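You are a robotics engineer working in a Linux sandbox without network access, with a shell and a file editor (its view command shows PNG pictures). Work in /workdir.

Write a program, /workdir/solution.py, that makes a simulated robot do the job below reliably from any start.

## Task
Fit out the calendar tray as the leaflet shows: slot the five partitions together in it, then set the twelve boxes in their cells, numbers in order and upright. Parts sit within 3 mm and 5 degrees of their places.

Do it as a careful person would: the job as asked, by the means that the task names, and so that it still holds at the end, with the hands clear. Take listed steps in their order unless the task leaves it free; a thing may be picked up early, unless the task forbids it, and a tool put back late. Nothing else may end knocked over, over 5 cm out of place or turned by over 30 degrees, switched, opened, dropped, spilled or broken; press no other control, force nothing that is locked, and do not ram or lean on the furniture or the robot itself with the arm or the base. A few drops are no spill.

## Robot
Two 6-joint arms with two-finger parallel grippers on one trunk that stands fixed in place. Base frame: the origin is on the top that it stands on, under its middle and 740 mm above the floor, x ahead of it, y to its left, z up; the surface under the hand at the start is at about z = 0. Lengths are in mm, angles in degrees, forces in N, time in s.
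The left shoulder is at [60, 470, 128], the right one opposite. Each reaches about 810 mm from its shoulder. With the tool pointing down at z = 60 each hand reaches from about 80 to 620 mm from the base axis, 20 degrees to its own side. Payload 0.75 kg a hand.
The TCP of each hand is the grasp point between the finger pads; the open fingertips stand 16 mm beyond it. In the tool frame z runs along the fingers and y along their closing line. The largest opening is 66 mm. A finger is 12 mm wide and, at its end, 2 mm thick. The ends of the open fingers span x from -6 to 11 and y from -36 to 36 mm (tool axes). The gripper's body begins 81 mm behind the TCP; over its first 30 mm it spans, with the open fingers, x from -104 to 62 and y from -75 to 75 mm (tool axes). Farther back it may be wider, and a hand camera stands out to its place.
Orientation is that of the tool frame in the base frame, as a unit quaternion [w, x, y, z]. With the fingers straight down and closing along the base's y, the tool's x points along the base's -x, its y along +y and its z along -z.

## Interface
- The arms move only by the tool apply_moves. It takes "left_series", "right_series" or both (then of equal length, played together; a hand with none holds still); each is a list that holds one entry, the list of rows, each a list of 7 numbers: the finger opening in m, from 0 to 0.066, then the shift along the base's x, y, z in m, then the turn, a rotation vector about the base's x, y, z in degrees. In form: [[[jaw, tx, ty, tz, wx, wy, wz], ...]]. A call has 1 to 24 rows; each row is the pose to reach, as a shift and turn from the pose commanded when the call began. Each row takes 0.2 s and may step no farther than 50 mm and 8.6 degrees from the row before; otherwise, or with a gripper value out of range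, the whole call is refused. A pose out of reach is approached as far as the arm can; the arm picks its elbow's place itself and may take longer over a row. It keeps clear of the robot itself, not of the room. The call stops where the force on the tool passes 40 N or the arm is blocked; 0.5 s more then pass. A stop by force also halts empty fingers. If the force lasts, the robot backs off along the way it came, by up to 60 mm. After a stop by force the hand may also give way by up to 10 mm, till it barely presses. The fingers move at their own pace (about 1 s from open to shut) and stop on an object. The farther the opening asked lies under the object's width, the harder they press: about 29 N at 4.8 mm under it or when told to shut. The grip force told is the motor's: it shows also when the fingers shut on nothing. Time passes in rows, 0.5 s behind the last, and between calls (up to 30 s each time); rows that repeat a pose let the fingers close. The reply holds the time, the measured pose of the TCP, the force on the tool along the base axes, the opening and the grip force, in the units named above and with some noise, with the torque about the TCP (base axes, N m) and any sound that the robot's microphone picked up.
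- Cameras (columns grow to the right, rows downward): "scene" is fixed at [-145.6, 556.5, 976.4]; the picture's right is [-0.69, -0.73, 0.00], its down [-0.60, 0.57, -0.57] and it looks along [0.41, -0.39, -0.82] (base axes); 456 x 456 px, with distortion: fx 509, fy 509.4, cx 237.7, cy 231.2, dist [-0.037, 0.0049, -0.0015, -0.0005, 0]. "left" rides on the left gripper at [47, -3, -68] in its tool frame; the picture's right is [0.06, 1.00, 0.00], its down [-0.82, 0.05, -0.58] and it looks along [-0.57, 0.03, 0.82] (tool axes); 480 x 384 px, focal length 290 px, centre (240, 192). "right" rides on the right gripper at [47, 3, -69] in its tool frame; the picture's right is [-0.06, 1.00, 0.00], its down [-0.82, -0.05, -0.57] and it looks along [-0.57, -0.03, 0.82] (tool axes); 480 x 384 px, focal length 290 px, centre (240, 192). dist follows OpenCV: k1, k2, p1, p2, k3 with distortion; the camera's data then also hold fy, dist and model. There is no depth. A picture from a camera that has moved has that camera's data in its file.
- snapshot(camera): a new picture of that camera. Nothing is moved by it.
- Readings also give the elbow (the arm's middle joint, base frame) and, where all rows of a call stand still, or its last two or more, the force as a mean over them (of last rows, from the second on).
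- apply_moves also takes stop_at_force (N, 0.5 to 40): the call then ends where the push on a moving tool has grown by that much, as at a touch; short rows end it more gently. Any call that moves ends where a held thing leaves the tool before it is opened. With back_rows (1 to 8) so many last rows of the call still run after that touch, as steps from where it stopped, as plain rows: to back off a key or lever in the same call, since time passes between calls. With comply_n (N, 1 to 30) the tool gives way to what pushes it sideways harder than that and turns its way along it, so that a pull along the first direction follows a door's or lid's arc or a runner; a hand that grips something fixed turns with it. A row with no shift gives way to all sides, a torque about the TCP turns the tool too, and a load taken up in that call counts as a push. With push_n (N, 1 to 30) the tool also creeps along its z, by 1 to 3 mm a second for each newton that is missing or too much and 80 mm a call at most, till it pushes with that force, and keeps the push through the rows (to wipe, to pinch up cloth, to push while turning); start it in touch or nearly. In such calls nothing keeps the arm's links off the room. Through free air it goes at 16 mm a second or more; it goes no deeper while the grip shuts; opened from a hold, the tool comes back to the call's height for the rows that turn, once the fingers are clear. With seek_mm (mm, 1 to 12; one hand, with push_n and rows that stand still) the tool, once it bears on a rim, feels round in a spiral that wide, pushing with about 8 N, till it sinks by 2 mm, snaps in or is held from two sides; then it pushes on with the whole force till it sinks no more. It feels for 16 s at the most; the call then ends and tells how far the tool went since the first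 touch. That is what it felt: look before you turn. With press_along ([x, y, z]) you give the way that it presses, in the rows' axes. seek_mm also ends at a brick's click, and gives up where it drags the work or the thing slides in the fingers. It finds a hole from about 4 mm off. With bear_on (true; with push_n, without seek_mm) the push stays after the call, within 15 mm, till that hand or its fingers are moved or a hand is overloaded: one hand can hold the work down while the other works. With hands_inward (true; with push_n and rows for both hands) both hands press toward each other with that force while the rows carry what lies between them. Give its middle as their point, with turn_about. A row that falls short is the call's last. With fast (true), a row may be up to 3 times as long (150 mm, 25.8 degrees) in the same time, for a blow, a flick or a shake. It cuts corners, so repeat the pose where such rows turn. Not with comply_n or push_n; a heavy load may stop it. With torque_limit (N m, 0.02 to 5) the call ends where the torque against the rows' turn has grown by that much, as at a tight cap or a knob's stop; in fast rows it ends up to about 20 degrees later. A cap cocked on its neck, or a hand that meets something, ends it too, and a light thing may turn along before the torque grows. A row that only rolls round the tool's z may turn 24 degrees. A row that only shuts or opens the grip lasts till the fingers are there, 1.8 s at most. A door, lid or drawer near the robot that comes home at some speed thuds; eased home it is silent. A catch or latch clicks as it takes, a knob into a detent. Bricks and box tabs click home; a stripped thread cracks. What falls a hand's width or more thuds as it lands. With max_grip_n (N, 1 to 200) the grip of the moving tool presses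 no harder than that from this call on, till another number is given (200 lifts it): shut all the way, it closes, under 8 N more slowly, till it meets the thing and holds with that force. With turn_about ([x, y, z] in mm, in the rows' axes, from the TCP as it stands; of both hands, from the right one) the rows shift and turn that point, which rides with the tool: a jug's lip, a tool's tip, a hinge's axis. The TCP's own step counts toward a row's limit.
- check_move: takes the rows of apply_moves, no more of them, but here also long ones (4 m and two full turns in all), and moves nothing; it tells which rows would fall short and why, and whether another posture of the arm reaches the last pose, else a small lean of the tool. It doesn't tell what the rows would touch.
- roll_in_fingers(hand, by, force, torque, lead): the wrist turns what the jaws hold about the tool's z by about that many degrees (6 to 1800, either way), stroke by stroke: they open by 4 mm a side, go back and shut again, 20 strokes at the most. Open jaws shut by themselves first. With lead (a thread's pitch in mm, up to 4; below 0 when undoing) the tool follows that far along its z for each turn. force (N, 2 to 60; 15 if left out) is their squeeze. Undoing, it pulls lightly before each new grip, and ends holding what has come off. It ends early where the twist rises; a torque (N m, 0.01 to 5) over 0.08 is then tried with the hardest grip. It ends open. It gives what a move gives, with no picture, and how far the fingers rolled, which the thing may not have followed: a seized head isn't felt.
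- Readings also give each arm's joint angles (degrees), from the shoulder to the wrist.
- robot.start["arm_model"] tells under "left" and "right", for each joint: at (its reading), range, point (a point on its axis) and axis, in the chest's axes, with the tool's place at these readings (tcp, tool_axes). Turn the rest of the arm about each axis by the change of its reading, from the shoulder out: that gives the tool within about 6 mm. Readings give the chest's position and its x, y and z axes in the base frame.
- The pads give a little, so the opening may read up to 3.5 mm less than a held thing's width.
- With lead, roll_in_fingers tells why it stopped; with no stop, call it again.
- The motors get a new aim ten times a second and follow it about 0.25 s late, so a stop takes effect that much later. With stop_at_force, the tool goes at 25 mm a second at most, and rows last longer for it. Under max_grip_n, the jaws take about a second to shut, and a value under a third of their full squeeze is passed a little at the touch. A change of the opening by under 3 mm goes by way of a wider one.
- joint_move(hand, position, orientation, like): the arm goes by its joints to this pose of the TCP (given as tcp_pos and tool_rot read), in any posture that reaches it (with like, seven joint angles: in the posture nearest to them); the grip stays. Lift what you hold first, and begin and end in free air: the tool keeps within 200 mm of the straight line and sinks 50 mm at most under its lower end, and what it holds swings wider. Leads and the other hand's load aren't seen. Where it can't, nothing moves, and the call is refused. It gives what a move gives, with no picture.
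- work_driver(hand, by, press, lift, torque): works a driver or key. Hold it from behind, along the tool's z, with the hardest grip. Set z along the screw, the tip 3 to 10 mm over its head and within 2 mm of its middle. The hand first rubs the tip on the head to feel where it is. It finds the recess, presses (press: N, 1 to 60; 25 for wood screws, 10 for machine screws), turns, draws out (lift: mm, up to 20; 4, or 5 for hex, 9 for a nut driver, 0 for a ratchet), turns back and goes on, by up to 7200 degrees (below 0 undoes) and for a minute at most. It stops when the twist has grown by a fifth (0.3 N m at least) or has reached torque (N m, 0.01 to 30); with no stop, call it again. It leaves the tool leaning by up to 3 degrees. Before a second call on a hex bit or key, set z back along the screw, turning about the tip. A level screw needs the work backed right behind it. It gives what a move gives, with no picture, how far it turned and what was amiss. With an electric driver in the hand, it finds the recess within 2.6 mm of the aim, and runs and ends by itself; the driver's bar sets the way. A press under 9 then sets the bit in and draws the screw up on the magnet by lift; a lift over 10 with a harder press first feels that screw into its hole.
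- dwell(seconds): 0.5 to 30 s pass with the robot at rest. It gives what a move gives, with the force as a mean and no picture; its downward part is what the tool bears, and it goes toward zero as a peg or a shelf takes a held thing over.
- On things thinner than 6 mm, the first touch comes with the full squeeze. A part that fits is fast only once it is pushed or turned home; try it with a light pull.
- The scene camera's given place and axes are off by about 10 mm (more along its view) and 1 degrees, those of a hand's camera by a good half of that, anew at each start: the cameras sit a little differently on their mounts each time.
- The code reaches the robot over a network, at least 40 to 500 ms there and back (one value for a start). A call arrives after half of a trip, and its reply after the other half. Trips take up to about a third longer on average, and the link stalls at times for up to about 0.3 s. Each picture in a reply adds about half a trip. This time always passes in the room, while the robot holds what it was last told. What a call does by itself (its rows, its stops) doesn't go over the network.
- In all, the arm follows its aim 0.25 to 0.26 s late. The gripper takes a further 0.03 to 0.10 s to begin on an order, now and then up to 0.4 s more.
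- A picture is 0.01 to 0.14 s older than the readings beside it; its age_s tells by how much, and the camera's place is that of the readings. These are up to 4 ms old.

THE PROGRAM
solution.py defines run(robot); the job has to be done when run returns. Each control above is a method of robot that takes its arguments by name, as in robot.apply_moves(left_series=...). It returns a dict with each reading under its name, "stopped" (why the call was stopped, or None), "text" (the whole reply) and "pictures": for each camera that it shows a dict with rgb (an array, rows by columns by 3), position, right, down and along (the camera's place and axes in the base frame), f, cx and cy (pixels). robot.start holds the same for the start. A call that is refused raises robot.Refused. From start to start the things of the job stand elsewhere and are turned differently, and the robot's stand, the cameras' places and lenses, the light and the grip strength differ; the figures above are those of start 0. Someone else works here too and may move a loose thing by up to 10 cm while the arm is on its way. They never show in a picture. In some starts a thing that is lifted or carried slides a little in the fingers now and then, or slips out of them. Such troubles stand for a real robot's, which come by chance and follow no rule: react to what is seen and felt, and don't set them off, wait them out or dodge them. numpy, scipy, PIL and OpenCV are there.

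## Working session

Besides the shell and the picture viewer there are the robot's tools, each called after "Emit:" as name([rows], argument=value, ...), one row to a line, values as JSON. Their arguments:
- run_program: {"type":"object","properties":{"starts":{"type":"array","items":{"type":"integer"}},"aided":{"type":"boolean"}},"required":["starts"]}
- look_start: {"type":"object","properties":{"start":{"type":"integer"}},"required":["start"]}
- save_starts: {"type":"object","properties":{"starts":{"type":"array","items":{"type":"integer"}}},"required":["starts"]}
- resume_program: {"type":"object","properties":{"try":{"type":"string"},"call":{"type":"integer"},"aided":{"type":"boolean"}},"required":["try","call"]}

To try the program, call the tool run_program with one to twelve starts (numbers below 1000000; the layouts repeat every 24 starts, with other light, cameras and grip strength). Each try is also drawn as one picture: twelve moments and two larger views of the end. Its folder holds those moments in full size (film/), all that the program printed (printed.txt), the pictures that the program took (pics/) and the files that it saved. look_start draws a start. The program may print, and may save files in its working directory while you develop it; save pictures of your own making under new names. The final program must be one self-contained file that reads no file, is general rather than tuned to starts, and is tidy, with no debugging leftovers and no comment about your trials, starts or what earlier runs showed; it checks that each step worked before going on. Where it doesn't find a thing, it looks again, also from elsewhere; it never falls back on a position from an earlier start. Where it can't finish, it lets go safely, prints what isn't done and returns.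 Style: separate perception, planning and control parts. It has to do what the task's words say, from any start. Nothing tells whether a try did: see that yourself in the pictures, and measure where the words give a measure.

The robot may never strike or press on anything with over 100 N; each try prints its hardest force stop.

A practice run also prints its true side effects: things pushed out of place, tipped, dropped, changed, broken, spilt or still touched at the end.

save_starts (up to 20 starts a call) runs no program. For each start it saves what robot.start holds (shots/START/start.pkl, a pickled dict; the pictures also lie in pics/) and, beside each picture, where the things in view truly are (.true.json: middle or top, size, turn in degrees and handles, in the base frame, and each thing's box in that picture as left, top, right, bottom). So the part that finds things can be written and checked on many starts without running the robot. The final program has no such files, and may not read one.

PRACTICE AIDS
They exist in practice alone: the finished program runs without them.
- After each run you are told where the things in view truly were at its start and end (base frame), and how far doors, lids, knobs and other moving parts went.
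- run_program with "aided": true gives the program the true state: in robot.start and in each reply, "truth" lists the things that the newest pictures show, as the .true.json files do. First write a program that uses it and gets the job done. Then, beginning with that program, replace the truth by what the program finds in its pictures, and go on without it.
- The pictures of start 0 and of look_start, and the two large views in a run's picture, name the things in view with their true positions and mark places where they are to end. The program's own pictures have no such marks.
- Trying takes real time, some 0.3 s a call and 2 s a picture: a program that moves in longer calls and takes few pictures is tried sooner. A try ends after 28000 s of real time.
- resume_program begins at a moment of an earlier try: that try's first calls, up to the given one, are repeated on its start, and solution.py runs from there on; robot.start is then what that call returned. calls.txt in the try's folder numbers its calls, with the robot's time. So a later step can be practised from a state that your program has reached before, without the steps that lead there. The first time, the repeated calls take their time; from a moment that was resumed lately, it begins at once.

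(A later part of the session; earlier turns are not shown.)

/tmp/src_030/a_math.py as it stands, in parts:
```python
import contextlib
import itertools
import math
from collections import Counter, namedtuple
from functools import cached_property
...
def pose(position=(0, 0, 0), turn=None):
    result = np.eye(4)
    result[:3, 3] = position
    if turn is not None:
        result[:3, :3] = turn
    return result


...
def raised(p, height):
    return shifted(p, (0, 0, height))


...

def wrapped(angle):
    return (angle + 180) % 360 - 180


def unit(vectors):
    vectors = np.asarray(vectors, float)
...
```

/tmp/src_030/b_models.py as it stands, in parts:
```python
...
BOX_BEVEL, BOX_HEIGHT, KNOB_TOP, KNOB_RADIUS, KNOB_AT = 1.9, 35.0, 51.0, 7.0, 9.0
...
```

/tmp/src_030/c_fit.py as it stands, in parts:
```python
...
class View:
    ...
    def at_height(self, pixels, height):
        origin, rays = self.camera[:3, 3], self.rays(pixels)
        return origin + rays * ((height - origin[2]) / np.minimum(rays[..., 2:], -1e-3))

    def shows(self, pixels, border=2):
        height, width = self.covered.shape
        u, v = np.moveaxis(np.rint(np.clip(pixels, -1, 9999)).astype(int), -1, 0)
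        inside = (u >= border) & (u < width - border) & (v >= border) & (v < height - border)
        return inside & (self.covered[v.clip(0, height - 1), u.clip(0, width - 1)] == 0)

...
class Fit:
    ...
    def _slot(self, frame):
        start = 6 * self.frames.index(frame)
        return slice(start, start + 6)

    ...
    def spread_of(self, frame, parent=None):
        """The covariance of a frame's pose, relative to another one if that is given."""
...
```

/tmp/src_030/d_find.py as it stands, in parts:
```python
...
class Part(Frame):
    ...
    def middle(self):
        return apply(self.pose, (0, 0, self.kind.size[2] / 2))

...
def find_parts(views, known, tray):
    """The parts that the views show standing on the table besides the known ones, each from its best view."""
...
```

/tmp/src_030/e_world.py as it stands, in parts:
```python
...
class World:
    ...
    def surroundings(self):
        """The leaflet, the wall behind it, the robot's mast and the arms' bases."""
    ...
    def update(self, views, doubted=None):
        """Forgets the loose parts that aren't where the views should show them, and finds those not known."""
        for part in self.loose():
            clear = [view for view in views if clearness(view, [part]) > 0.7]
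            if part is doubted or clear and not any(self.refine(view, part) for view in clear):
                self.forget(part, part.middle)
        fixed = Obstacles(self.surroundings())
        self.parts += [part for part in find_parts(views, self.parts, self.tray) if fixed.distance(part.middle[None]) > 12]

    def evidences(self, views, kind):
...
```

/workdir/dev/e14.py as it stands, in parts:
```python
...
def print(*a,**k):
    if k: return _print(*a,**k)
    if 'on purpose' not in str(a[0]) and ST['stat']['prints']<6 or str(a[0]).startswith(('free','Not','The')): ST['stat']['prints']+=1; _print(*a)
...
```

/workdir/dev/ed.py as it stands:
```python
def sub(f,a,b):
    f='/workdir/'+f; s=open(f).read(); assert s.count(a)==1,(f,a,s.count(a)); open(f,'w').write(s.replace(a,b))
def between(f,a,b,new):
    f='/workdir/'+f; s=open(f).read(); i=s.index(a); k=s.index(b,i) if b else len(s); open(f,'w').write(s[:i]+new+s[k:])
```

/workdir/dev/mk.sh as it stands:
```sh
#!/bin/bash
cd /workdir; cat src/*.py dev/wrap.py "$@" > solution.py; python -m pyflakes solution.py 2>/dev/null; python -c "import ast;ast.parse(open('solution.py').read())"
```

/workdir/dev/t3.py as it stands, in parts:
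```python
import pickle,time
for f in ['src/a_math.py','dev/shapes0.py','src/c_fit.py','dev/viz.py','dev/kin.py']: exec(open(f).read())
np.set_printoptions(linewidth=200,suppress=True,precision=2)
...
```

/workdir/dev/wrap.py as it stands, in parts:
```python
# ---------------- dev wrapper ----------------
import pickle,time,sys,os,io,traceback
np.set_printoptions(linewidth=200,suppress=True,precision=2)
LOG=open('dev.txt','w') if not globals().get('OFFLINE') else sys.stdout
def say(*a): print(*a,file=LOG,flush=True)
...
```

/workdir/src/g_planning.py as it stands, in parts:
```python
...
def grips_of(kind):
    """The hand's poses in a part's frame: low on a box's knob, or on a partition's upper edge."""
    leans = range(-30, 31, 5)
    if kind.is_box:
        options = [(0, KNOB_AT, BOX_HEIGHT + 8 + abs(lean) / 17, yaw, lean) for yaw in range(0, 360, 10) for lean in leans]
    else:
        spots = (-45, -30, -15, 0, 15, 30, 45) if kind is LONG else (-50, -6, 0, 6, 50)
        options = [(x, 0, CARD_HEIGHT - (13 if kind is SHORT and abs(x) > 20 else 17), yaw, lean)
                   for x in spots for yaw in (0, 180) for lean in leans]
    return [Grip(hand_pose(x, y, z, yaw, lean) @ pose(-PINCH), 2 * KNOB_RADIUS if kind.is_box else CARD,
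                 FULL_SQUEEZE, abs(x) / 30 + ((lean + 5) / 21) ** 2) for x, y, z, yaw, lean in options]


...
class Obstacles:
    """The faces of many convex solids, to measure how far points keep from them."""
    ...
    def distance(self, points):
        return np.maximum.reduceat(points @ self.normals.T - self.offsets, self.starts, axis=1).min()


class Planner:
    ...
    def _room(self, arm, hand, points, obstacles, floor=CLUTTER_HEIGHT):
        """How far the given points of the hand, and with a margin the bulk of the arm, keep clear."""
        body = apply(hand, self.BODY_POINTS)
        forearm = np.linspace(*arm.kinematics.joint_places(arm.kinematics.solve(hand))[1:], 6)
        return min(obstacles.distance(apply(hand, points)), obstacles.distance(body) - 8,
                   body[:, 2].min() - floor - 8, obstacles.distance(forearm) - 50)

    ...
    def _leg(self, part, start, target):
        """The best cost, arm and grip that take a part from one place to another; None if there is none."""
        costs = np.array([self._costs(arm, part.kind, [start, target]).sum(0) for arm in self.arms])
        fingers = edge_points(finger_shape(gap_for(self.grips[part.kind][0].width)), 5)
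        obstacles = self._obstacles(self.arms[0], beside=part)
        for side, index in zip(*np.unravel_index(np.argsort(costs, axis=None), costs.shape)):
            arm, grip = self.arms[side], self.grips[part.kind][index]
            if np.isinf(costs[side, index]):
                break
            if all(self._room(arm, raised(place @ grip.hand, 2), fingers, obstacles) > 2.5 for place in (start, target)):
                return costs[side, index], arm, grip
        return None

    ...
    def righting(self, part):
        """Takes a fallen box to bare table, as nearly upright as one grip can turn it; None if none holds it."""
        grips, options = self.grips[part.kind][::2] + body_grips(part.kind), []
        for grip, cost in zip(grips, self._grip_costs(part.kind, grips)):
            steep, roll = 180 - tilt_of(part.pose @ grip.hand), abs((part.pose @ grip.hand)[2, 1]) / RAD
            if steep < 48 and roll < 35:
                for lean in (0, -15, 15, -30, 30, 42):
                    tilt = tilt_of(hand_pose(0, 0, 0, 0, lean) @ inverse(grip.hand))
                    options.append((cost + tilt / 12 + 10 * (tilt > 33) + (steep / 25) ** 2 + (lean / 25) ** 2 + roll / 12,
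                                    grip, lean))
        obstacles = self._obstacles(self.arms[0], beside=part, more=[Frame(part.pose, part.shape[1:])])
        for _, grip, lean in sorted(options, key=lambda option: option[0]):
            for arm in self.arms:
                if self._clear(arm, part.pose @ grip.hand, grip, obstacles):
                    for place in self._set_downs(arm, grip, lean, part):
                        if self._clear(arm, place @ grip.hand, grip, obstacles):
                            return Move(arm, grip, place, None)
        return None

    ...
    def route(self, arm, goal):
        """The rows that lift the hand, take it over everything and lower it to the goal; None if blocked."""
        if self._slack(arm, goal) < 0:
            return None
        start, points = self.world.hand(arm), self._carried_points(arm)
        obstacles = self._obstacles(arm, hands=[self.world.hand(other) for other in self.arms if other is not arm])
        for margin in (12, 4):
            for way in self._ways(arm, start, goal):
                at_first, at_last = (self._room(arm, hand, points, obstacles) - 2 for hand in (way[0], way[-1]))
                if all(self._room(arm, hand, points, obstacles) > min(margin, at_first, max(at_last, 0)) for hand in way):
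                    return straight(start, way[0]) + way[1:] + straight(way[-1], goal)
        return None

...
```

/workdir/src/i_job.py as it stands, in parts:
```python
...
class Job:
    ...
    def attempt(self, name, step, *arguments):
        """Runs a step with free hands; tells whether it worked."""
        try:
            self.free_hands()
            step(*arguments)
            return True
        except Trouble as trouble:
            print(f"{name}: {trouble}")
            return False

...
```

```bash
cd /workdir && python - <<'EOF'
exec(open('/workdir/dev/ed.py').read())
sub('src/g_planning.py','if steep < 48 and roll < 35:','if steep < 48 and roll < 41:')
EOF
cat src/c_fit.py src/e_calibration.py src/f_kinematics.py
```

```text
# =====================================================================================
# Perception: fitting solid models to the edges in pictures
# =====================================================================================

def colour_features(rgb):
    """Log brightness, red against blue, and green against both: differences ignore the light."""
    r, g, b = np.moveaxis(np.log(np.asarray(rgb, np.float32) + 12), -1, 0)
    return np.stack([(r + g + b) / 3, r - b, g - (r + b) / 2], axis=-1)


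class Frame:
    """A pose that a fit may adjust; with a shape, a body that shows in pictures."""

    def __init__(self, placed, shape=None):
        self.pose = placed
        self.shape = shape


class View:
    """A picture, the frame that carries its camera, and the pixels that the robot covers."""

    def __init__(self, picture, carrier, mount, tint=0):
        self.picture, self.carrier, self.mount, self.tint = picture, carrier, mount, tint
        self.rgb = np.ascontiguousarray(picture["rgb"])
        self.focal, self.centre = picture["f"], np.array([picture["cx"], picture["cy"]]) - 0.5
        self.smooth = cv2.GaussianBlur(self.rgb.astype(np.float32), (0, 0), 0.6)
        self.covered = np.zeros(self.rgb.shape[:2], np.uint8)

    @property
    def camera(self):
        return self.carrier.pose @ self.mount

    @cached_property
    def materials(self):
        """The likeliest material at each pixel."""
        features, misfits = colour_features(self.smooth) - self.tint, []
        for material in MATERIALS[:UNKNOWN]:
            vividness = np.abs(material - MATERIALS[GREY])[1:].max()
            tolerance = np.float32([0.35, 0.07 + 0.22 * vividness, 0.025 + 0.13 * vividness])
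            misfits.append(np.square(features - material) @ tolerance ** -2 + 2 * np.log(tolerance).sum())
        return np.argmin(misfits, axis=0)

    def project(self, points):
        """Pixels and depths of points of the base frame."""
        local = apply(inverse(self.camera), points)
        depth = local[..., 2]
        return self.centre + self.focal * local[..., :2] / np.maximum(depth, 1)[..., None], depth

    def rays(self, pixels):
        """Directions through pixels, scaled to unit depth."""
        flat = (np.asarray(pixels, float) - self.centre) / self.focal
        return np.concatenate([flat, np.ones_like(flat[..., :1])], -1) @ self.camera[:3, :3].T

    def at_height(self, pixels, height):
        origin, rays = self.camera[:3, 3], self.rays(pixels)
        return origin + rays * ((height - origin[2]) / np.minimum(rays[..., 2:], -1e-3))

    def shows(self, pixels, border=2):
        height, width = self.covered.shape
        u, v = np.moveaxis(np.rint(np.clip(pixels, -1, 9999)).astype(int), -1, 0)
        inside = (u >= border) & (u < width - border) & (v >= border) & (v < height - border)
        return inside & (self.covered[v.clip(0, height - 1), u.clip(0, width - 1)] == 0)

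    def cover(self, placed, shape, margin):
        """Leaves out the pixels of these solids, and `margin` more around them."""
        for solid in shape:
            pixels, depth = self.project(apply(placed, solid.corners))
            if depth.max() > 1:
                hull = cv2.convexHull(np.rint(pixels.clip(-2e4, 2e4)).astype(np.int32))
                cv2.fillConvexPoly(self.covered, hull, 1)
                cv2.polylines(self.covered, [hull], True, 1, 2 * margin)

    def cover_fingers(self, opening):
        self.covered[:] = 0
        self.cover(self.carrier.pose, finger_shape(opening) + finger_mounts(opening), 4)

    def colours(self, pixels):
        """Interpolated colours at an array (rows, columns, 2) of pixels."""
        return cv2.remap(self.smooth, np.asarray(pixels, np.float32), None, cv2.INTER_LINEAR,
                         borderMode=cv2.BORDER_REPLICATE)


Hits = namedtuple("Hits", "depth material normal body")


def cast_rays(view, pixels, bodies):
    """What the model holds at each pixel; the table where no body is."""
    origin, rays = view.camera[:3, 3], view.rays(pixels)
    hits = Hits(np.full(len(rays), 1e6), np.full(len(rays), WOOD),
                np.tile([0.0, 0.0, 1.0], (len(rays), 1)), np.full(len(rays), -1))
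    for index, body in enumerate(bodies):
        start, turn = apply(inverse(body.pose), origin), body.pose[:3, :3]
        local = rays @ turn
        for solid in body.shape:
            corners, depth = view.project(apply(body.pose, solid.corners))
            if depth.max() < 1:
                continue
            near = np.arange(len(rays))
            if depth.min() > 1:
                (left, top), (right, bottom) = corners.min(0), corners.max(0)
                near = np.flatnonzero((pixels[:, 0] >= left) & (pixels[:, 0] <= right)
                                      & (pixels[:, 1] >= top) & (pixels[:, 1] <= bottom))
            if not len(near):
                continue
            slope = local[near] @ solid.normals.T
            slope[np.abs(slope) < 1e-9] = 1e-9
            crossing = (solid.offsets - solid.normals @ start) / slope
            entries = np.where(slope < 0, crossing, -np.inf)
            entry, leave = entries.max(1), np.where(slope > 0, crossing, np.inf).min(1)
            struck = (entry > 0) & (entry < leave) & (entry < hits.depth[near])
            near = near[struck]
            hits.depth[near], hits.material[near], hits.body[near] = entry[struck], solid.material, index
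            hits.normal[near] = solid.normals[entries[struck].argmax(1)] @ turn.T
    return hits


class EdgeSamples:
    """Points on the visible edges of a body in one view, with the picture's edges near each."""

    CANDIDATES = 4

    def __init__(self, view, body, scene, reach, spacing):
        self.view, self.body = view, body
        self._place_points(spacing)
        self._keep_visible(scene)
        self.found = np.zeros((len(self.points), self.CANDIDATES))
        self.quality = np.zeros_like(self.found)
        if len(self.points):
            self._search(reach)

    def _place_points(self, spacing):
        edges = np.concatenate([solid.edges for solid in self.body.shape])
        depth = self.view.project(apply(self.body.pose, edges))[1]
        lengths = np.linalg.norm(edges[:, 1] - edges[:, 0], axis=1)
        counts = (lengths * self.view.focal / np.maximum(depth.mean(1), 60) / spacing).astype(int)
        self.edge = np.repeat(np.arange(len(edges)), counts)
        self.along = np.concatenate([(np.arange(count) + 0.5) / max(count, 1) for count in counts])
        direction = edges[self.edge, 1] - edges[self.edge, 0]
        self.points = edges[self.edge, 0] + direction * self.along[:, None]
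        self.pixels, self.depth = self.view.project(apply(self.body.pose, self.points))
        tangent = self.view.project(apply(self.body.pose, self.points + unit(direction)))[0] - self.pixels
        self.normal = unit(tangent)[:, ::-1] * (1, -1)
        stretch = np.linalg.norm(tangent, axis=1)
        self.weight = np.minimum(1, stretch * self.depth / self.view.focal)
        from_end = np.minimum(self.along, 1 - self.along) * lengths[self.edge] * stretch
        self._keep((self.depth > 20) & (from_end > 1.5) & self.view.shows(self.pixels, 4))

    def _keep(self, chosen):
        for name in ("edge", "along", "points", "pixels", "depth", "normal", "weight"):
            setattr(self, name, getattr(self, name)[chosen])

    def _keep_visible(self, scene):
        count, offsets = len(self.points), np.array([-0.05, 0.05, -2.0, 2.0])
        probes = self.pixels + offsets[:, None, None] * self.normal
        hits = cast_rays(self.view, probes.reshape(-1, 2), scene)
        depth, material, owner = (a.reshape(4, count) for a in (hits.depth, hits.material, hits.body))
        normal = hits.normal.reshape(4, count, 3)
        own = (owner[:2] == scene.index(self.body)) & (np.abs(depth[:2] - self.depth) < 1.0)
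        visible = own.any(0) & (depth[:2].min(0) > self.depth - 1.0)
        crease = material[0] == material[1]
        folded = np.sum(normal[0] * normal[1], -1) < 0.8
        clean = (material[0] == material[2]) & (material[1] == material[3])
        clean &= ~crease | (np.sum(normal[:2] * normal[2:], -1).min(0) > 0.8)
        useful = ~crease | (folded & (material[0] != BLACK) & (material[0] != WOOD))
        chosen = visible & clean & useful & (material[:2] != UNKNOWN).all(0)
        self._keep(chosen)
        self.sides, self.upright = material[:2, chosen].T, np.abs(normal[:2, chosen, 2].T) < 0.5
        self.crease = crease[chosen]
        self.weight = self.weight * np.where(self.crease, 0.5, 1.0)

    def _misfit(self, step, expected):
        """How unlike the expected one a colour step is; wood may lie in a shadow."""
        tolerance = np.array([0.4, 0.13, 0.08]) + np.array([0.15, 0.3, 0.3]) * np.abs(expected)
        misfit = ((step - expected) / tolerance) ** 2
        shaded = ((self.sides == WOOD) @ (1, -1))[:, None] * (step - expected)[..., 0] > 0
        return np.where(shaded, np.minimum(misfit[..., 0], 5), misfit[..., 0]) + misfit[..., 1:].sum(-1)

    def _search(self, reach):
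        """Finds the colour steps across each edge and rates them by the materials expected."""
        offsets = np.arange(-reach - 2, reach + 3.0)
        line = self.pixels[:, None] + offsets[None, :, None] * self.normal[:, None]
        aside = self.normal[:, None, ::-1] * (1, -1)
        profile = sum(self.view.colours(line + k * aside) for k in (-1, 0, 1)) / 3
        features = colour_features(profile)
        step = features[:, 4:] - features[:, :-4]
        slope = np.linalg.norm(profile[:, 2:] - profile[:, :-2], axis=2)
        before, peak, after = slope[:, :-2], slope[:, 1:-1], slope[:, 2:]
        lit = MATERIALS[self.sides[:, 1]] - MATERIALS[self.sides[:, 0]]
        dim = lit + np.outer(self.upright @ (-1, 1), SHADE)
        fitting = np.minimum(self._misfit(step, lit[:, None]), self._misfit(step, dim[:, None]) + 2)
        shadow = np.sum((step / np.array([0.6, 0.13, 0.08])) ** 2, -1)
        odds = np.clip(np.minimum(shadow, 9) - fitting + 1, -30, 30) / 2
        contrast = peak / (profile[:, 2:-2].mean(2) + 25)
        quality = np.clip((contrast - 0.03) / 0.12, 0, 1) / (1 + np.exp(-odds))
        quality *= (peak >= before) & (peak > after) & self.view.shows(line[:, 2:-2])
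        place = offsets[2:-2] + 0.5 * (before - after) / np.minimum(before - 2 * peak + after, -1e-6)
        best = np.argsort(-quality, axis=1)[:, :self.CANDIDATES]
        self.quality = np.take_along_axis(quality, best, 1)
        self.found = np.where(self.quality > 0, np.take_along_axis(place, best, 1), 0)

    def gradients(self):
        """How far each point moves across its edge, in pixels per mm of the base frame."""
        view = self.view
        inward = -np.sum(self.normal * (self.pixels - view.centre), 1) / view.focal
        return np.c_[self.normal, inward] * (view.focal / self.depth)[:, None] @ view.camera[:3, :3].T

    def jacobian(self, frame):
        gradient = self.gradients() @ frame.pose[:3, :3]
        local = apply(inverse(frame.pose) @ self.body.pose, self.points)
        return np.c_[gradient, np.cross(local, gradient) * RAD]

    def matched(self, within=1.0):
        """For each point, whether a fitting edge lies where the model has it."""
        return np.any((np.abs(self.found) < within) & (self.quality > 0.2), axis=1)


Prior = namedtuple("Prior", "frame expected covariance parent", defaults=[None])


class Fit:
    """Adjusts the frames that have priors till the chosen bodies' edges lie on the pictures'.

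    `sights` lists (view, body, scene): the scene holds all bodies that may hide or back an edge.
    """

    PIXEL_NOISE = 0.9
    CLUTTER = 0.12

    def __init__(self, sights, priors):
        self.sights, self.priors = sights, priors
        self.frames = list(dict.fromkeys(prior.frame for prior in priors))
        self.samples, self.covariance = [], None

    def _slot(self, frame):
        start = 6 * self.frames.index(frame)
        return slice(start, start + 6)

    def _prior_system(self):
        size = 6 * len(self.frames)
        stiffness, pull = np.zeros((size, size)), np.zeros(size)
        for frame, expected, covariance, parent in self.priors:
            relative = frame.pose if parent is None else inverse(parent.pose) @ frame.pose
            jacobian = np.zeros((6, size))
            jacobian[:, self._slot(frame)] = np.eye(6)
            if parent in self.frames:
                jacobian[:, self._slot(parent)] = -step_transfer(relative)
            weighted = jacobian.T @ np.linalg.inv(covariance)
            stiffness += weighted @ jacobian
            pull -= weighted @ step_between(expected, relative)
        return stiffness, pull

    def _measure(self, reach, spacing):
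        self.samples = [EdgeSamples(*sight, reach, spacing) for sight in self.sights]
        blocks = []
        for samples in self.samples:
            block = np.zeros((len(samples.points), 6 * len(self.frames)))
            for frame, sign in ((samples.body, 1), (samples.view.carrier, -1)):
                if frame in self.frames:
                    block[:, self._slot(frame)] += sign * samples.jacobian(frame)
            blocks.append(block)
        self._jacobian = np.concatenate(blocks)
        self._found, self._quality, self._weight = (
            np.concatenate([getattr(samples, name) for samples in self.samples])
            for name in ("found", "quality", "weight"))
        self._stiffness, self._pull = self._prior_system()

    def _support(self, step, blur):
        misses = self._found - (self._jacobian @ step)[:, None]
        return self._quality * np.exp(-0.5 * (misses / blur) ** 2)

    def _descend(self, step, blurs):
        for blur in blurs:
            support = self._support(step, blur)
            share = support / (support.sum(1, keepdims=True) + self.CLUTTER)
            share *= self._weight[:, None] / max(blur, self.PIXEL_NOISE) ** 2
            system = self._stiffness + self._jacobian.T @ (self._jacobian * share.sum(1)[:, None])
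            step = np.linalg.solve(system, self._pull + self._jacobian.T @ (share * self._found).sum(1))
        self.covariance = np.linalg.inv(system)
        return step

    def _merit(self, step):
        evidence = self._weight @ np.log1p(self._support(step, 1.0).max(1) / self.CLUTTER)
        return 0.5 * evidence - 0.5 * step @ self._stiffness @ step + self._pull @ step

    def _best_guesses(self, reach, blur, count=2500, kept=10):
        """The steps drawn from the priors under which most edges find a partner."""
        covariance = np.linalg.inv(self._stiffness)
        draws = np.random.default_rng(0).standard_normal((count, len(covariance)))
        draws[0] = 0
        steps = covariance @ self._pull + draws @ np.linalg.cholesky(covariance).T
        rows = np.arange(len(self._found))[::max(1, len(self._found) // 400)]
        grid = np.arange(-reach - 8, reach + 9.0)
        table = (self._quality[rows, :, None]
                 * np.exp(-0.5 * ((self._found[rows, :, None] - grid) / blur) ** 2)).max(1)
        moved = np.rint(steps @ self._jacobian[rows].T - grid[0]).astype(int).clip(0, len(grid) - 1)
        scores = table[np.arange(len(rows)), moved] @ self._weight[rows]
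        return steps[np.argsort(-scores)[:kept]]

    def _move(self, step):
        for frame in self.frames:
            frame.pose = nudged(frame.pose, step[self._slot(frame)])

    def run(self, reach):
        """`reach`: how many pixels the model may be off at the start."""
        rest = np.zeros(6 * len(self.frames))
        while reach > 4:
            self._measure(int(reach), 7)
            blur = max(1.5, reach / 8)
            blurs = np.geomspace(blur, 1, 7)
            guesses = [rest, *self._best_guesses(int(reach), blur)]
            self._move(max((self._descend(guess, blurs) for guess in guesses), key=self._merit))
            reach /= 3.5
        for blurs in ((1.5, 1.2, 1, 0.8, 0.8), (0.8, 0.6, 0.6, 0.6)):
            self._measure(4, 4)
            step = self._descend(rest, blurs)
            self._move(step)
        first = 0
        for samples in self.samples:
            last = first + len(samples.points)
            samples.found = samples.found - (self._jacobian[first:last] @ step)[:, None]
            first = last
        return self

    def agreement(self, body, view=None):
        """The share of a body's outline that the pictures confirm, and that outline's size."""
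        chosen = [s for s in self.samples if s.body is body and view in (None, s.view)]
        total = sum(s.weight @ ~s.crease for s in chosen)
        return sum(s.weight @ (s.matched() & ~s.crease) for s in chosen) / max(total, 1), total

    def confirms(self, part, tray):
        """Whether the views bear out a part on the whole, and each of them it and the tray, as far as it shows them."""
        ratings = [self.agreement(body, view) for view, body, _ in self.sights if body in (part, tray)]
        return self.agreement(part)[0] > 0.6 and all(share > 0.42 or outline < 30 for share, outline in ratings)

    def spread_of(self, frame, parent=None):
        """The covariance of a frame's pose, relative to another one if that is given."""
        jacobian = np.zeros((6, len(self.covariance)))
        jacobian[:, self._slot(frame)] = np.eye(6)
        if parent in self.frames:
            jacobian[:, self._slot(parent)] = -step_transfer(inverse(parent.pose) @ frame.pose)
        return jacobian @ self.covariance @ jacobian.T



# =====================================================================================
# Perception: where the hands truly are
# =====================================================================================

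class Calibration:
    """A Kalman filter over each arm's errors and the tray's pose, fed by pictures of the tray.

    An arm's errors: its base's pose, its joints' offsets, the sag of shoulder and elbow,
    the tool's pose on the wrist, and what is left at the posture of its latest picture.
    """

    ARM_SPREAD = np.array([2, 2, 2, 0.3, 0.3, 0.3, 1.3, 1.3, 1.6, 2.6, 1.6, 2.6, 1, 0.3,
                           0.7, 0.7, 0.7, 0.3, 0.3, 0.3, 0.5, 0.5, 0.5, 0.2, 0.2, 0.1])
    TRAY_SPREAD = np.array([15, 15, 0.3, 0.05, 0.05, 4])

    def __init__(self, kinematics):
        self.kinematics, count = kinematics, len(self.ARM_SPREAD)
        self.slots = {side: np.arange(count) + i * count for i, side in enumerate(kinematics)}
        self.covariance = spread(*self.ARM_SPREAD, *self.ARM_SPREAD, *self.TRAY_SPREAD)
        self.errors = np.zeros(2 * count)
        self.tray = Frame(pose((0, 0, -100)), TRAY)
        for side in kinematics:
            position = self._jacobian(side, np.array([45, 10, 80, 0, 90, 45.0]), relative=False)[:3]
            gain = self.covariance @ position.T
            self.covariance -= gain @ np.linalg.solve(position @ gain + spread(4, 4, 4), gain.T)

    def _joint_errors(self, side, joints, errors):
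        upper = np.sin(RAD * (joints[..., 1:2] + self.kinematics[side].crank))
        fore = np.sin(RAD * (joints[..., 1:2] + joints[..., 2:3]))
        return errors[6:12] + errors[12] * 0.75 * (upper + fore) * np.eye(6)[1] + errors[13] * fore * np.eye(6)[2]

    def _mountings(self, side, errors):
        shoulder = pose(self.kinematics[side].shoulder)
        return nudged(shoulder, errors[:6]) @ inverse(shoulder), nudged(np.eye(4), errors[14:20] + errors[20:])

    def hand(self, side, joints, errors=None):
        """The tool's true pose at these readings of the joints."""
        errors = self.errors[self.slots[side]] if errors is None else errors
        base, tool = self._mountings(side, errors)
        return base @ self.kinematics[side].forward(joints + self._joint_errors(side, joints, errors)) @ tool

    def joints(self, side, hands):
        """The readings at which the tool truly has this pose, or these poses."""
        errors = self.errors[self.slots[side]]
        base, tool = self._mountings(side, errors)
        true = self.kinematics[side].solve(inverse(base) @ hands @ inverse(tool))
        return true - self._joint_errors(side, true - errors[6:12], errors)

    def _jacobian(self, side, joints, relative=True):
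        """How the errors move the hand, or move it against the tray."""
        errors, here = self.errors[self.slots[side]], self.hand(side, joints)
        jacobian = np.zeros((6, len(self.covariance)))
        for slot, change in zip(self.slots[side], 0.01 * np.eye(len(errors))):
            jacobian[:, slot] = step_between(here, self.hand(side, joints, errors + change)) / 0.01
        if relative:
            jacobian[:, -6:] = -step_transfer(inverse(self.tray.pose) @ here)
        return jacobian

    def expect(self, view):
        """Puts a view where the filter has it and gives the prior for fitting it to the tray."""
        local = self.slots[view.side][20:]
        self.errors[local] = self.covariance[local] = self.covariance[:, local] = 0
        self.covariance[local, local] = self.ARM_SPREAD[20:] ** 2
        view.carrier.pose = self.hand(view.side, view.joints)
        jacobian = self._jacobian(view.side, view.joints)
        return Prior(view.carrier, view.carrier.pose, jacobian @ self.covariance @ jacobian.T)

    def learn(self, view, fit):
        """Takes up what a fit has found about the hand's pose against the tray."""
        before, seen = self.covariance, inverse(self.tray.pose) @ view.carrier.pose
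        jacobian = self._jacobian(view.side, view.joints)
        expected = jacobian @ before @ jacobian.T
        gain = before @ jacobian.T @ np.linalg.inv(expected)
        for _ in range(3):
            step = gain @ step_between(self.hand(view.side, view.joints), self.tray.pose @ seen)
            self.errors += step[:-6]
            self.tray.pose = nudged(self.tray.pose, step[-6:])
        self.covariance = before - gain @ (expected - fit.spread_of(view.carrier)) @ gain.T

    def anchor(self):
        """Takes the tray's pose as exact from now on, so that all else is known against it."""
        shared = self.covariance[:, -6:]
        self.covariance = self.covariance - shared @ np.linalg.solve(shared[-6:], shared.T)


# =====================================================================================
# Planning: the arms' kinematics
# =====================================================================================

DOWN = np.diag([-1.0, 1.0, -1.0])
MOVING_JOINTS = [0, 1, 3, 4, 5, 6]


def hand_pose(x, y, z, yaw, lean=0.0):
    """The fingers point down, or by `lean` toward where the camera looks; it looks toward `yaw`."""
    return pose((x, y, z), rotation((0, 0, yaw)) @ rotation((0, -lean, 0)) @ DOWN)


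class Kinematics:
    """Closed forms for one arm, with the elbow up. The left arm mirrors the right one."""

    def __init__(self, model, chest):
        points, tcp = np.array(model["point"]), np.array(model["tcp"])
        upper = points[3] - points[1]
        self.shoulder = points[1] + np.round(chest)
        self.lengths = [np.linalg.norm(v) for v in (upper, points[5] - points[3], tcp - points[5])]
        self.crank = math.degrees(math.atan2(math.hypot(*upper[:2]), upper[2])) - model["at"][1]
        self.mirror = np.diag([1.0, round(model["axis"][0][2]), 1.0])
        self.limits = np.array(model["range"], float)[MOVING_JOINTS]
        self.limits[2, 0] = 20

    def joint_places(self, joints):
        """Shoulder, elbow and wrist."""
        swing, upper, fore = RAD * np.array([joints[0], joints[1] + self.crank, joints[1] + joints[2]])
        radial = self.mirror @ (math.cos(swing), math.sin(swing), 0)
        links = [length * (radial * math.sin(angle) + (0, 0, math.cos(angle)))
                 for length, angle in zip(self.lengths, (upper, fore))]
        return np.cumsum([self.shoulder, *links], axis=0)

    def forward(self, joints):
        turn = rotation((0, 0, joints[0])) @ rotation((0, joints[1] + joints[2], 0)) @ rotation((0, 0, joints[3]))
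        turn = self.mirror @ turn @ rotation((0, joints[4], 0)) @ rotation((0, 0, joints[5])) @ self.mirror
        return pose(self.joint_places(joints)[2] + self.lengths[2] * turn[:, 2], turn)

    def solve(self, hands):
        """The joint angles for one pose of the tool or for many; NaN where it is too far."""
        upper, fore, tool = self.lengths
        wrist = (hands[..., :3, 3] - tool * hands[..., :3, 2] - self.shoulder) @ self.mirror
        turn = self.mirror @ hands[..., :3, :3] @ self.mirror
        x, y, z = np.moveaxis(wrist, -1, 0)
        span, swing, slope = np.linalg.norm(wrist, axis=-1), np.arctan2(y, x), np.arctan2(np.hypot(x, y), z)
        with np.errstate(invalid="ignore"):
            raised = slope - np.arccos((upper ** 2 + span ** 2 - fore ** 2) / (2 * upper * span))
            pitch = slope + np.arccos((fore ** 2 + span ** 2 - upper ** 2) / (2 * fore * span))
        c, s, cp, sp = np.cos(swing), np.sin(swing), np.cos(pitch), np.sin(pitch)
        forearm = np.stack([c * cp, s * cp, -sp, -s, c, 0 * c, c * sp, s * sp, cp], -1)
        rest = forearm.reshape(turn.shape) @ turn
        shoulder = raised - self.crank * RAD
        return np.stack([swing, shoulder, pitch - shoulder, np.arctan2(rest[..., 1, 2], rest[..., 0, 2]),
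                         np.arccos(rest[..., 2, 2].clip(-1, 1)),
                         np.arctan2(rest[..., 2, 1], -rest[..., 2, 0])], -1) / RAD

    def within_reach(self, hand):
        """The pose, drawn toward the shoulder if it would stretch the elbow too far."""
        wrist = hand[:3, 3] - self.lengths[2] * hand[:3, 2] - self.shoulder
        farthest = np.linalg.norm(self.joint_places([0, 0, self.limits[2, 0] + 8])[2] - self.shoulder)
        return shifted(hand, unit(wrist) * min(0, farthest - np.linalg.norm(wrist)))

    def slack(self, joints):
        """How many degrees the joints stay within their ranges; negative where a pose is out of reach."""
        room = np.minimum(joints - self.limits[:, 0], self.limits[:, 1] - joints)
        room[..., 4] = np.minimum(room[..., 4], joints[..., 4] - 10)
        return np.nan_to_num(room.min(-1), nan=-99)

    def sweep(self, start, goal, shares):
        """Poses on the way between two: the tool swings round the shoulder and turns as the joints would."""
        ends = np.array([start, goal])
        joints = self.solve(ends)
        x, y, z = (ends[:, :3, 3] - self.shoulder).T
        states = np.c_[np.hypot(x, y), np.arctan2(y, x), z, joints]
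        return [pose(self.shoulder + (radius * math.cos(angle), radius * math.sin(angle), height),
                     self.forward(between)[:3, :3])
                for radius, angle, height, *between in states[0] + np.outer(shares, states[1] - states[0])]
```

```bash
cd /workdir && cat src/*.py > /tmp/all.py && awk 'length>120{print FILENAME": "FNR": "length}' src/*.py; python - <<'EOF'
import ast,collections,re
src=open('/tmp/all.py').read(); t=ast.parse(src)
names=collections.Counter(re.findall(r'[A-Za-z_]\w*',src))
defs=set()
for n in ast.walk(t):
    if isinstance(n,(ast.FunctionDef,ast.ClassDef)): defs.add(n.name)
    if isinstance(n,ast.Name) and isinstance(n.ctx,ast.Store): defs.add(n.id)
    if isinstance(n,ast.Attribute) and isinstance(n.ctx,ast.Store): defs.add(n.attr)
    if isinstance(n,ast.arg): defs.add(n.arg)
    if isinstance(n,ast.alias): defs.add(n.name.split('.')[-1])
loads=set()
for n in ast.walk(t):
    if isinstance(n,ast.Name) and isinstance(n.ctx,ast.Load): loads.add(n.id)
    if isinstance(n,ast.Attribute) and isinstance(n.ctx,ast.Load): loads.add(n.attr)
print('never loaded:',sorted(defs-loads))
for f in ast.walk(t):
    if isinstance(f,ast.FunctionDef):
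        st={n.id for n in ast.walk(f) if isinstance(n,ast.Name) and isinstance(n.ctx,ast.Store)}|{a.arg for a in f.args.args}
        ld={n.id for n in ast.walk(f) if isinstance(n,ast.Name) and isinstance(n.ctx,ast.Load)}
        u=st-ld-{'_','self'}
        if u: print(f.name,u)
EOF
```

```text
src/e_world.py: 129: 123
src/g_planning.py: 27: 123
src/g_planning.py: 168: 121
src/g_planning.py: 223: 123
src/g_planning.py: 296: 122
never loaded: ['Counter', '_', 'at_height', 'numpy', 'wrapped']
```

```bash
cd /workdir && python - <<'EOF'
exec(open('/workdir/dev/ed.py').read())
import glob,os,re
sub('src/a_math.py','import contextlib\n','''"""Fits out the calendar tray: five partitions first, then the twelve boxes.

Perception fits solid models of the kit to the edges in the hand cameras' pictures, and learns the arms' errors
from the tray. Planning picks grips, routes and viewpoints. Control plays them on the soft arms.
The job strings these together, and looks after each step whether it has worked.
"""

import contextlib
''')
sub('src/a_math.py','from collections import Counter, namedtuple','from collections import namedtuple')
sub('src/a_math.py','''def wrapped(angle):
    return (angle + 180) % 360 - 180


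''','')
between('src/c_fit.py','    def at_height(','    def shows(','')
sub('src/c_fit.py','''            block = np.zeros((len(samples.points), 6 * len(self.frames)))
''','''            rows = np.zeros((len(samples.points), 6 * len(self.frames)))
''')
sub('src/c_fit.py','block[:, self._slot(frame)] +=','rows[:, self._slot(frame)] +=')
sub('src/c_fit.py','blocks.append(block)','jacobians.append(rows)')
sub('src/c_fit.py','        blocks = []\n','        jacobians = []\n')
sub('src/c_fit.py','np.concatenate(blocks)','np.concatenate(jacobians)')
between('src/c_fit.py','    def spread_of(',None,'''    def spread_of(self, frame):
        """The covariance of a frame's pose."""
        return self.covariance[self._slot(frame), self._slot(frame)]
''')
sub('src/f_kinematics.py','            raised = slope - ','            incline = slope - ')
sub('src/f_kinematics.py','shoulder = raised - self.crank','shoulder = incline - self.crank')
sub('src/e_world.py','''        fixed = Obstacles(self.surroundings())
        self.parts += [part for part in find_parts(views, self.parts, self.tray) if fixed.distance(part.middle[None]) > 12]
''','''        fixed, found = Obstacles(self.surroundings()), find_parts(views, self.parts, self.tray)
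        self.parts += [part for part in found if fixed.distance(part.middle[None]) > 12]
''')
sub('src/g_planning.py','''        options = [(0, KNOB_AT, BOX_HEIGHT + 8 + abs(lean) / 17, yaw, lean) for yaw in range(0, 360, 10) for lean in leans]
''','''        options = [(0, KNOB_AT, BOX_HEIGHT + 8 + abs(lean) / 17, yaw, lean)
                   for yaw in range(0, 360, 10) for lean in leans]
''')
sub('src/g_planning.py','''            if all(self._room(arm, raised(place @ grip.hand, 2), fingers, obstacles) > 2.5 for place in (start, target)):
''','''            if all(self._room(arm, raised(end @ grip.hand, 2), fingers, obstacles) > 2.5 for end in (start, target)):
''')
sub('src/g_planning.py','''                    options.append((cost + tilt / 12 + 10 * (tilt > 33) + (steep / 25) ** 2 + (lean / 25) ** 2 + roll / 12,
                                    grip, lean))
''','''                    strain = (steep / 25) ** 2 + (lean / 25) ** 2 + roll / 12
                    options.append((cost + tilt / 12 + 10 * (tilt > 33) + strain, grip, lean))
''')
sub('src/g_planning.py','''                if all(self._room(arm, hand, points, obstacles) > min(margin, at_first, max(at_last, 0)) for hand in way):
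''','''                needed = min(margin, at_first, max(at_last, 0))
                if all(self._room(arm, hand, points, obstacles) > needed for hand in way):
''')
sub('src/i_job.py','''        """Runs a step with free hands; tells whether it worked."""''','''        """Runs a step with free hands; tells whether it worked. A fit with nothing to go on raises ValueError."""''')
sub('src/i_job.py','''        except Trouble as trouble:
            print(f"{name}: {trouble}")''','''        except (Trouble, ValueError) as trouble:
            print(f"{name}: {trouble}")''')
os.rename('src/d_find2.py','src/d_strays.py')
for i,f in enumerate(sorted(glob.glob('src/*.py'))):
    s=open(f).read().strip('\n')+'\n'
    open(f,'w').write(('\n\n' if i else '')+s)
sub('dev/wrap.py','import pickle,time,sys,os,io,traceback','import pickle,time,sys,os,io,traceback\nfrom collections import Counter\ndef wrapped(a): return (a+180)%360-180')
EOF
awk 'length>120{print FILENAME": "FNR": "length}' src/*.py; grep -n "at_height" dev/hooks.py dev/wrap.py dev/smoke.py; cat dev/smoke.py; dev/mk.sh dev/hooks.py dev/full.py && python dev/smoke.py
```

```text
# replays the survey of an earlier run through solution.py
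import pickle,os,runpy,sys
class Done(BaseException): pass
class Fake:
    class Refused(Exception): pass
    def __init__(s,run,n): s.L=pickle.load(open(f'/workdir/runs/{run}/log.pkl','rb'))[:n]; s.i=1; s.start=s.L[0][2]
    def __getattr__(s,name):
        def call(**kw):
            if s.i>=len(s.L) or s.L[s.i][0]!=name: sys.stdout.write(f'smoke: got to call {s.i}\n'); sys.stdout.flush(); os._exit(0)
            s.i+=1; return s.L[s.i-1][2]
        return call
os.makedirs('/tmp/smoke_start101',exist_ok=True); os.chdir('/tmp/smoke_start101')
runpy.run_path('/workdir/solution.py')['run'](Fake('022_start101',int(sys.argv[1]) if len(sys.argv)>1 else 110))
smoke: got to call 110
```

```bash
cd /workdir && cat src/*.py > solution.py && python dev/smoke.py && cp solution.py /tmp/solution_032.py && wc solution.py && grep -n "truth\|open(\|pickle" solution.py
```

```text
smoke: got to call 110
  2162  12549 108544 solution.py
```

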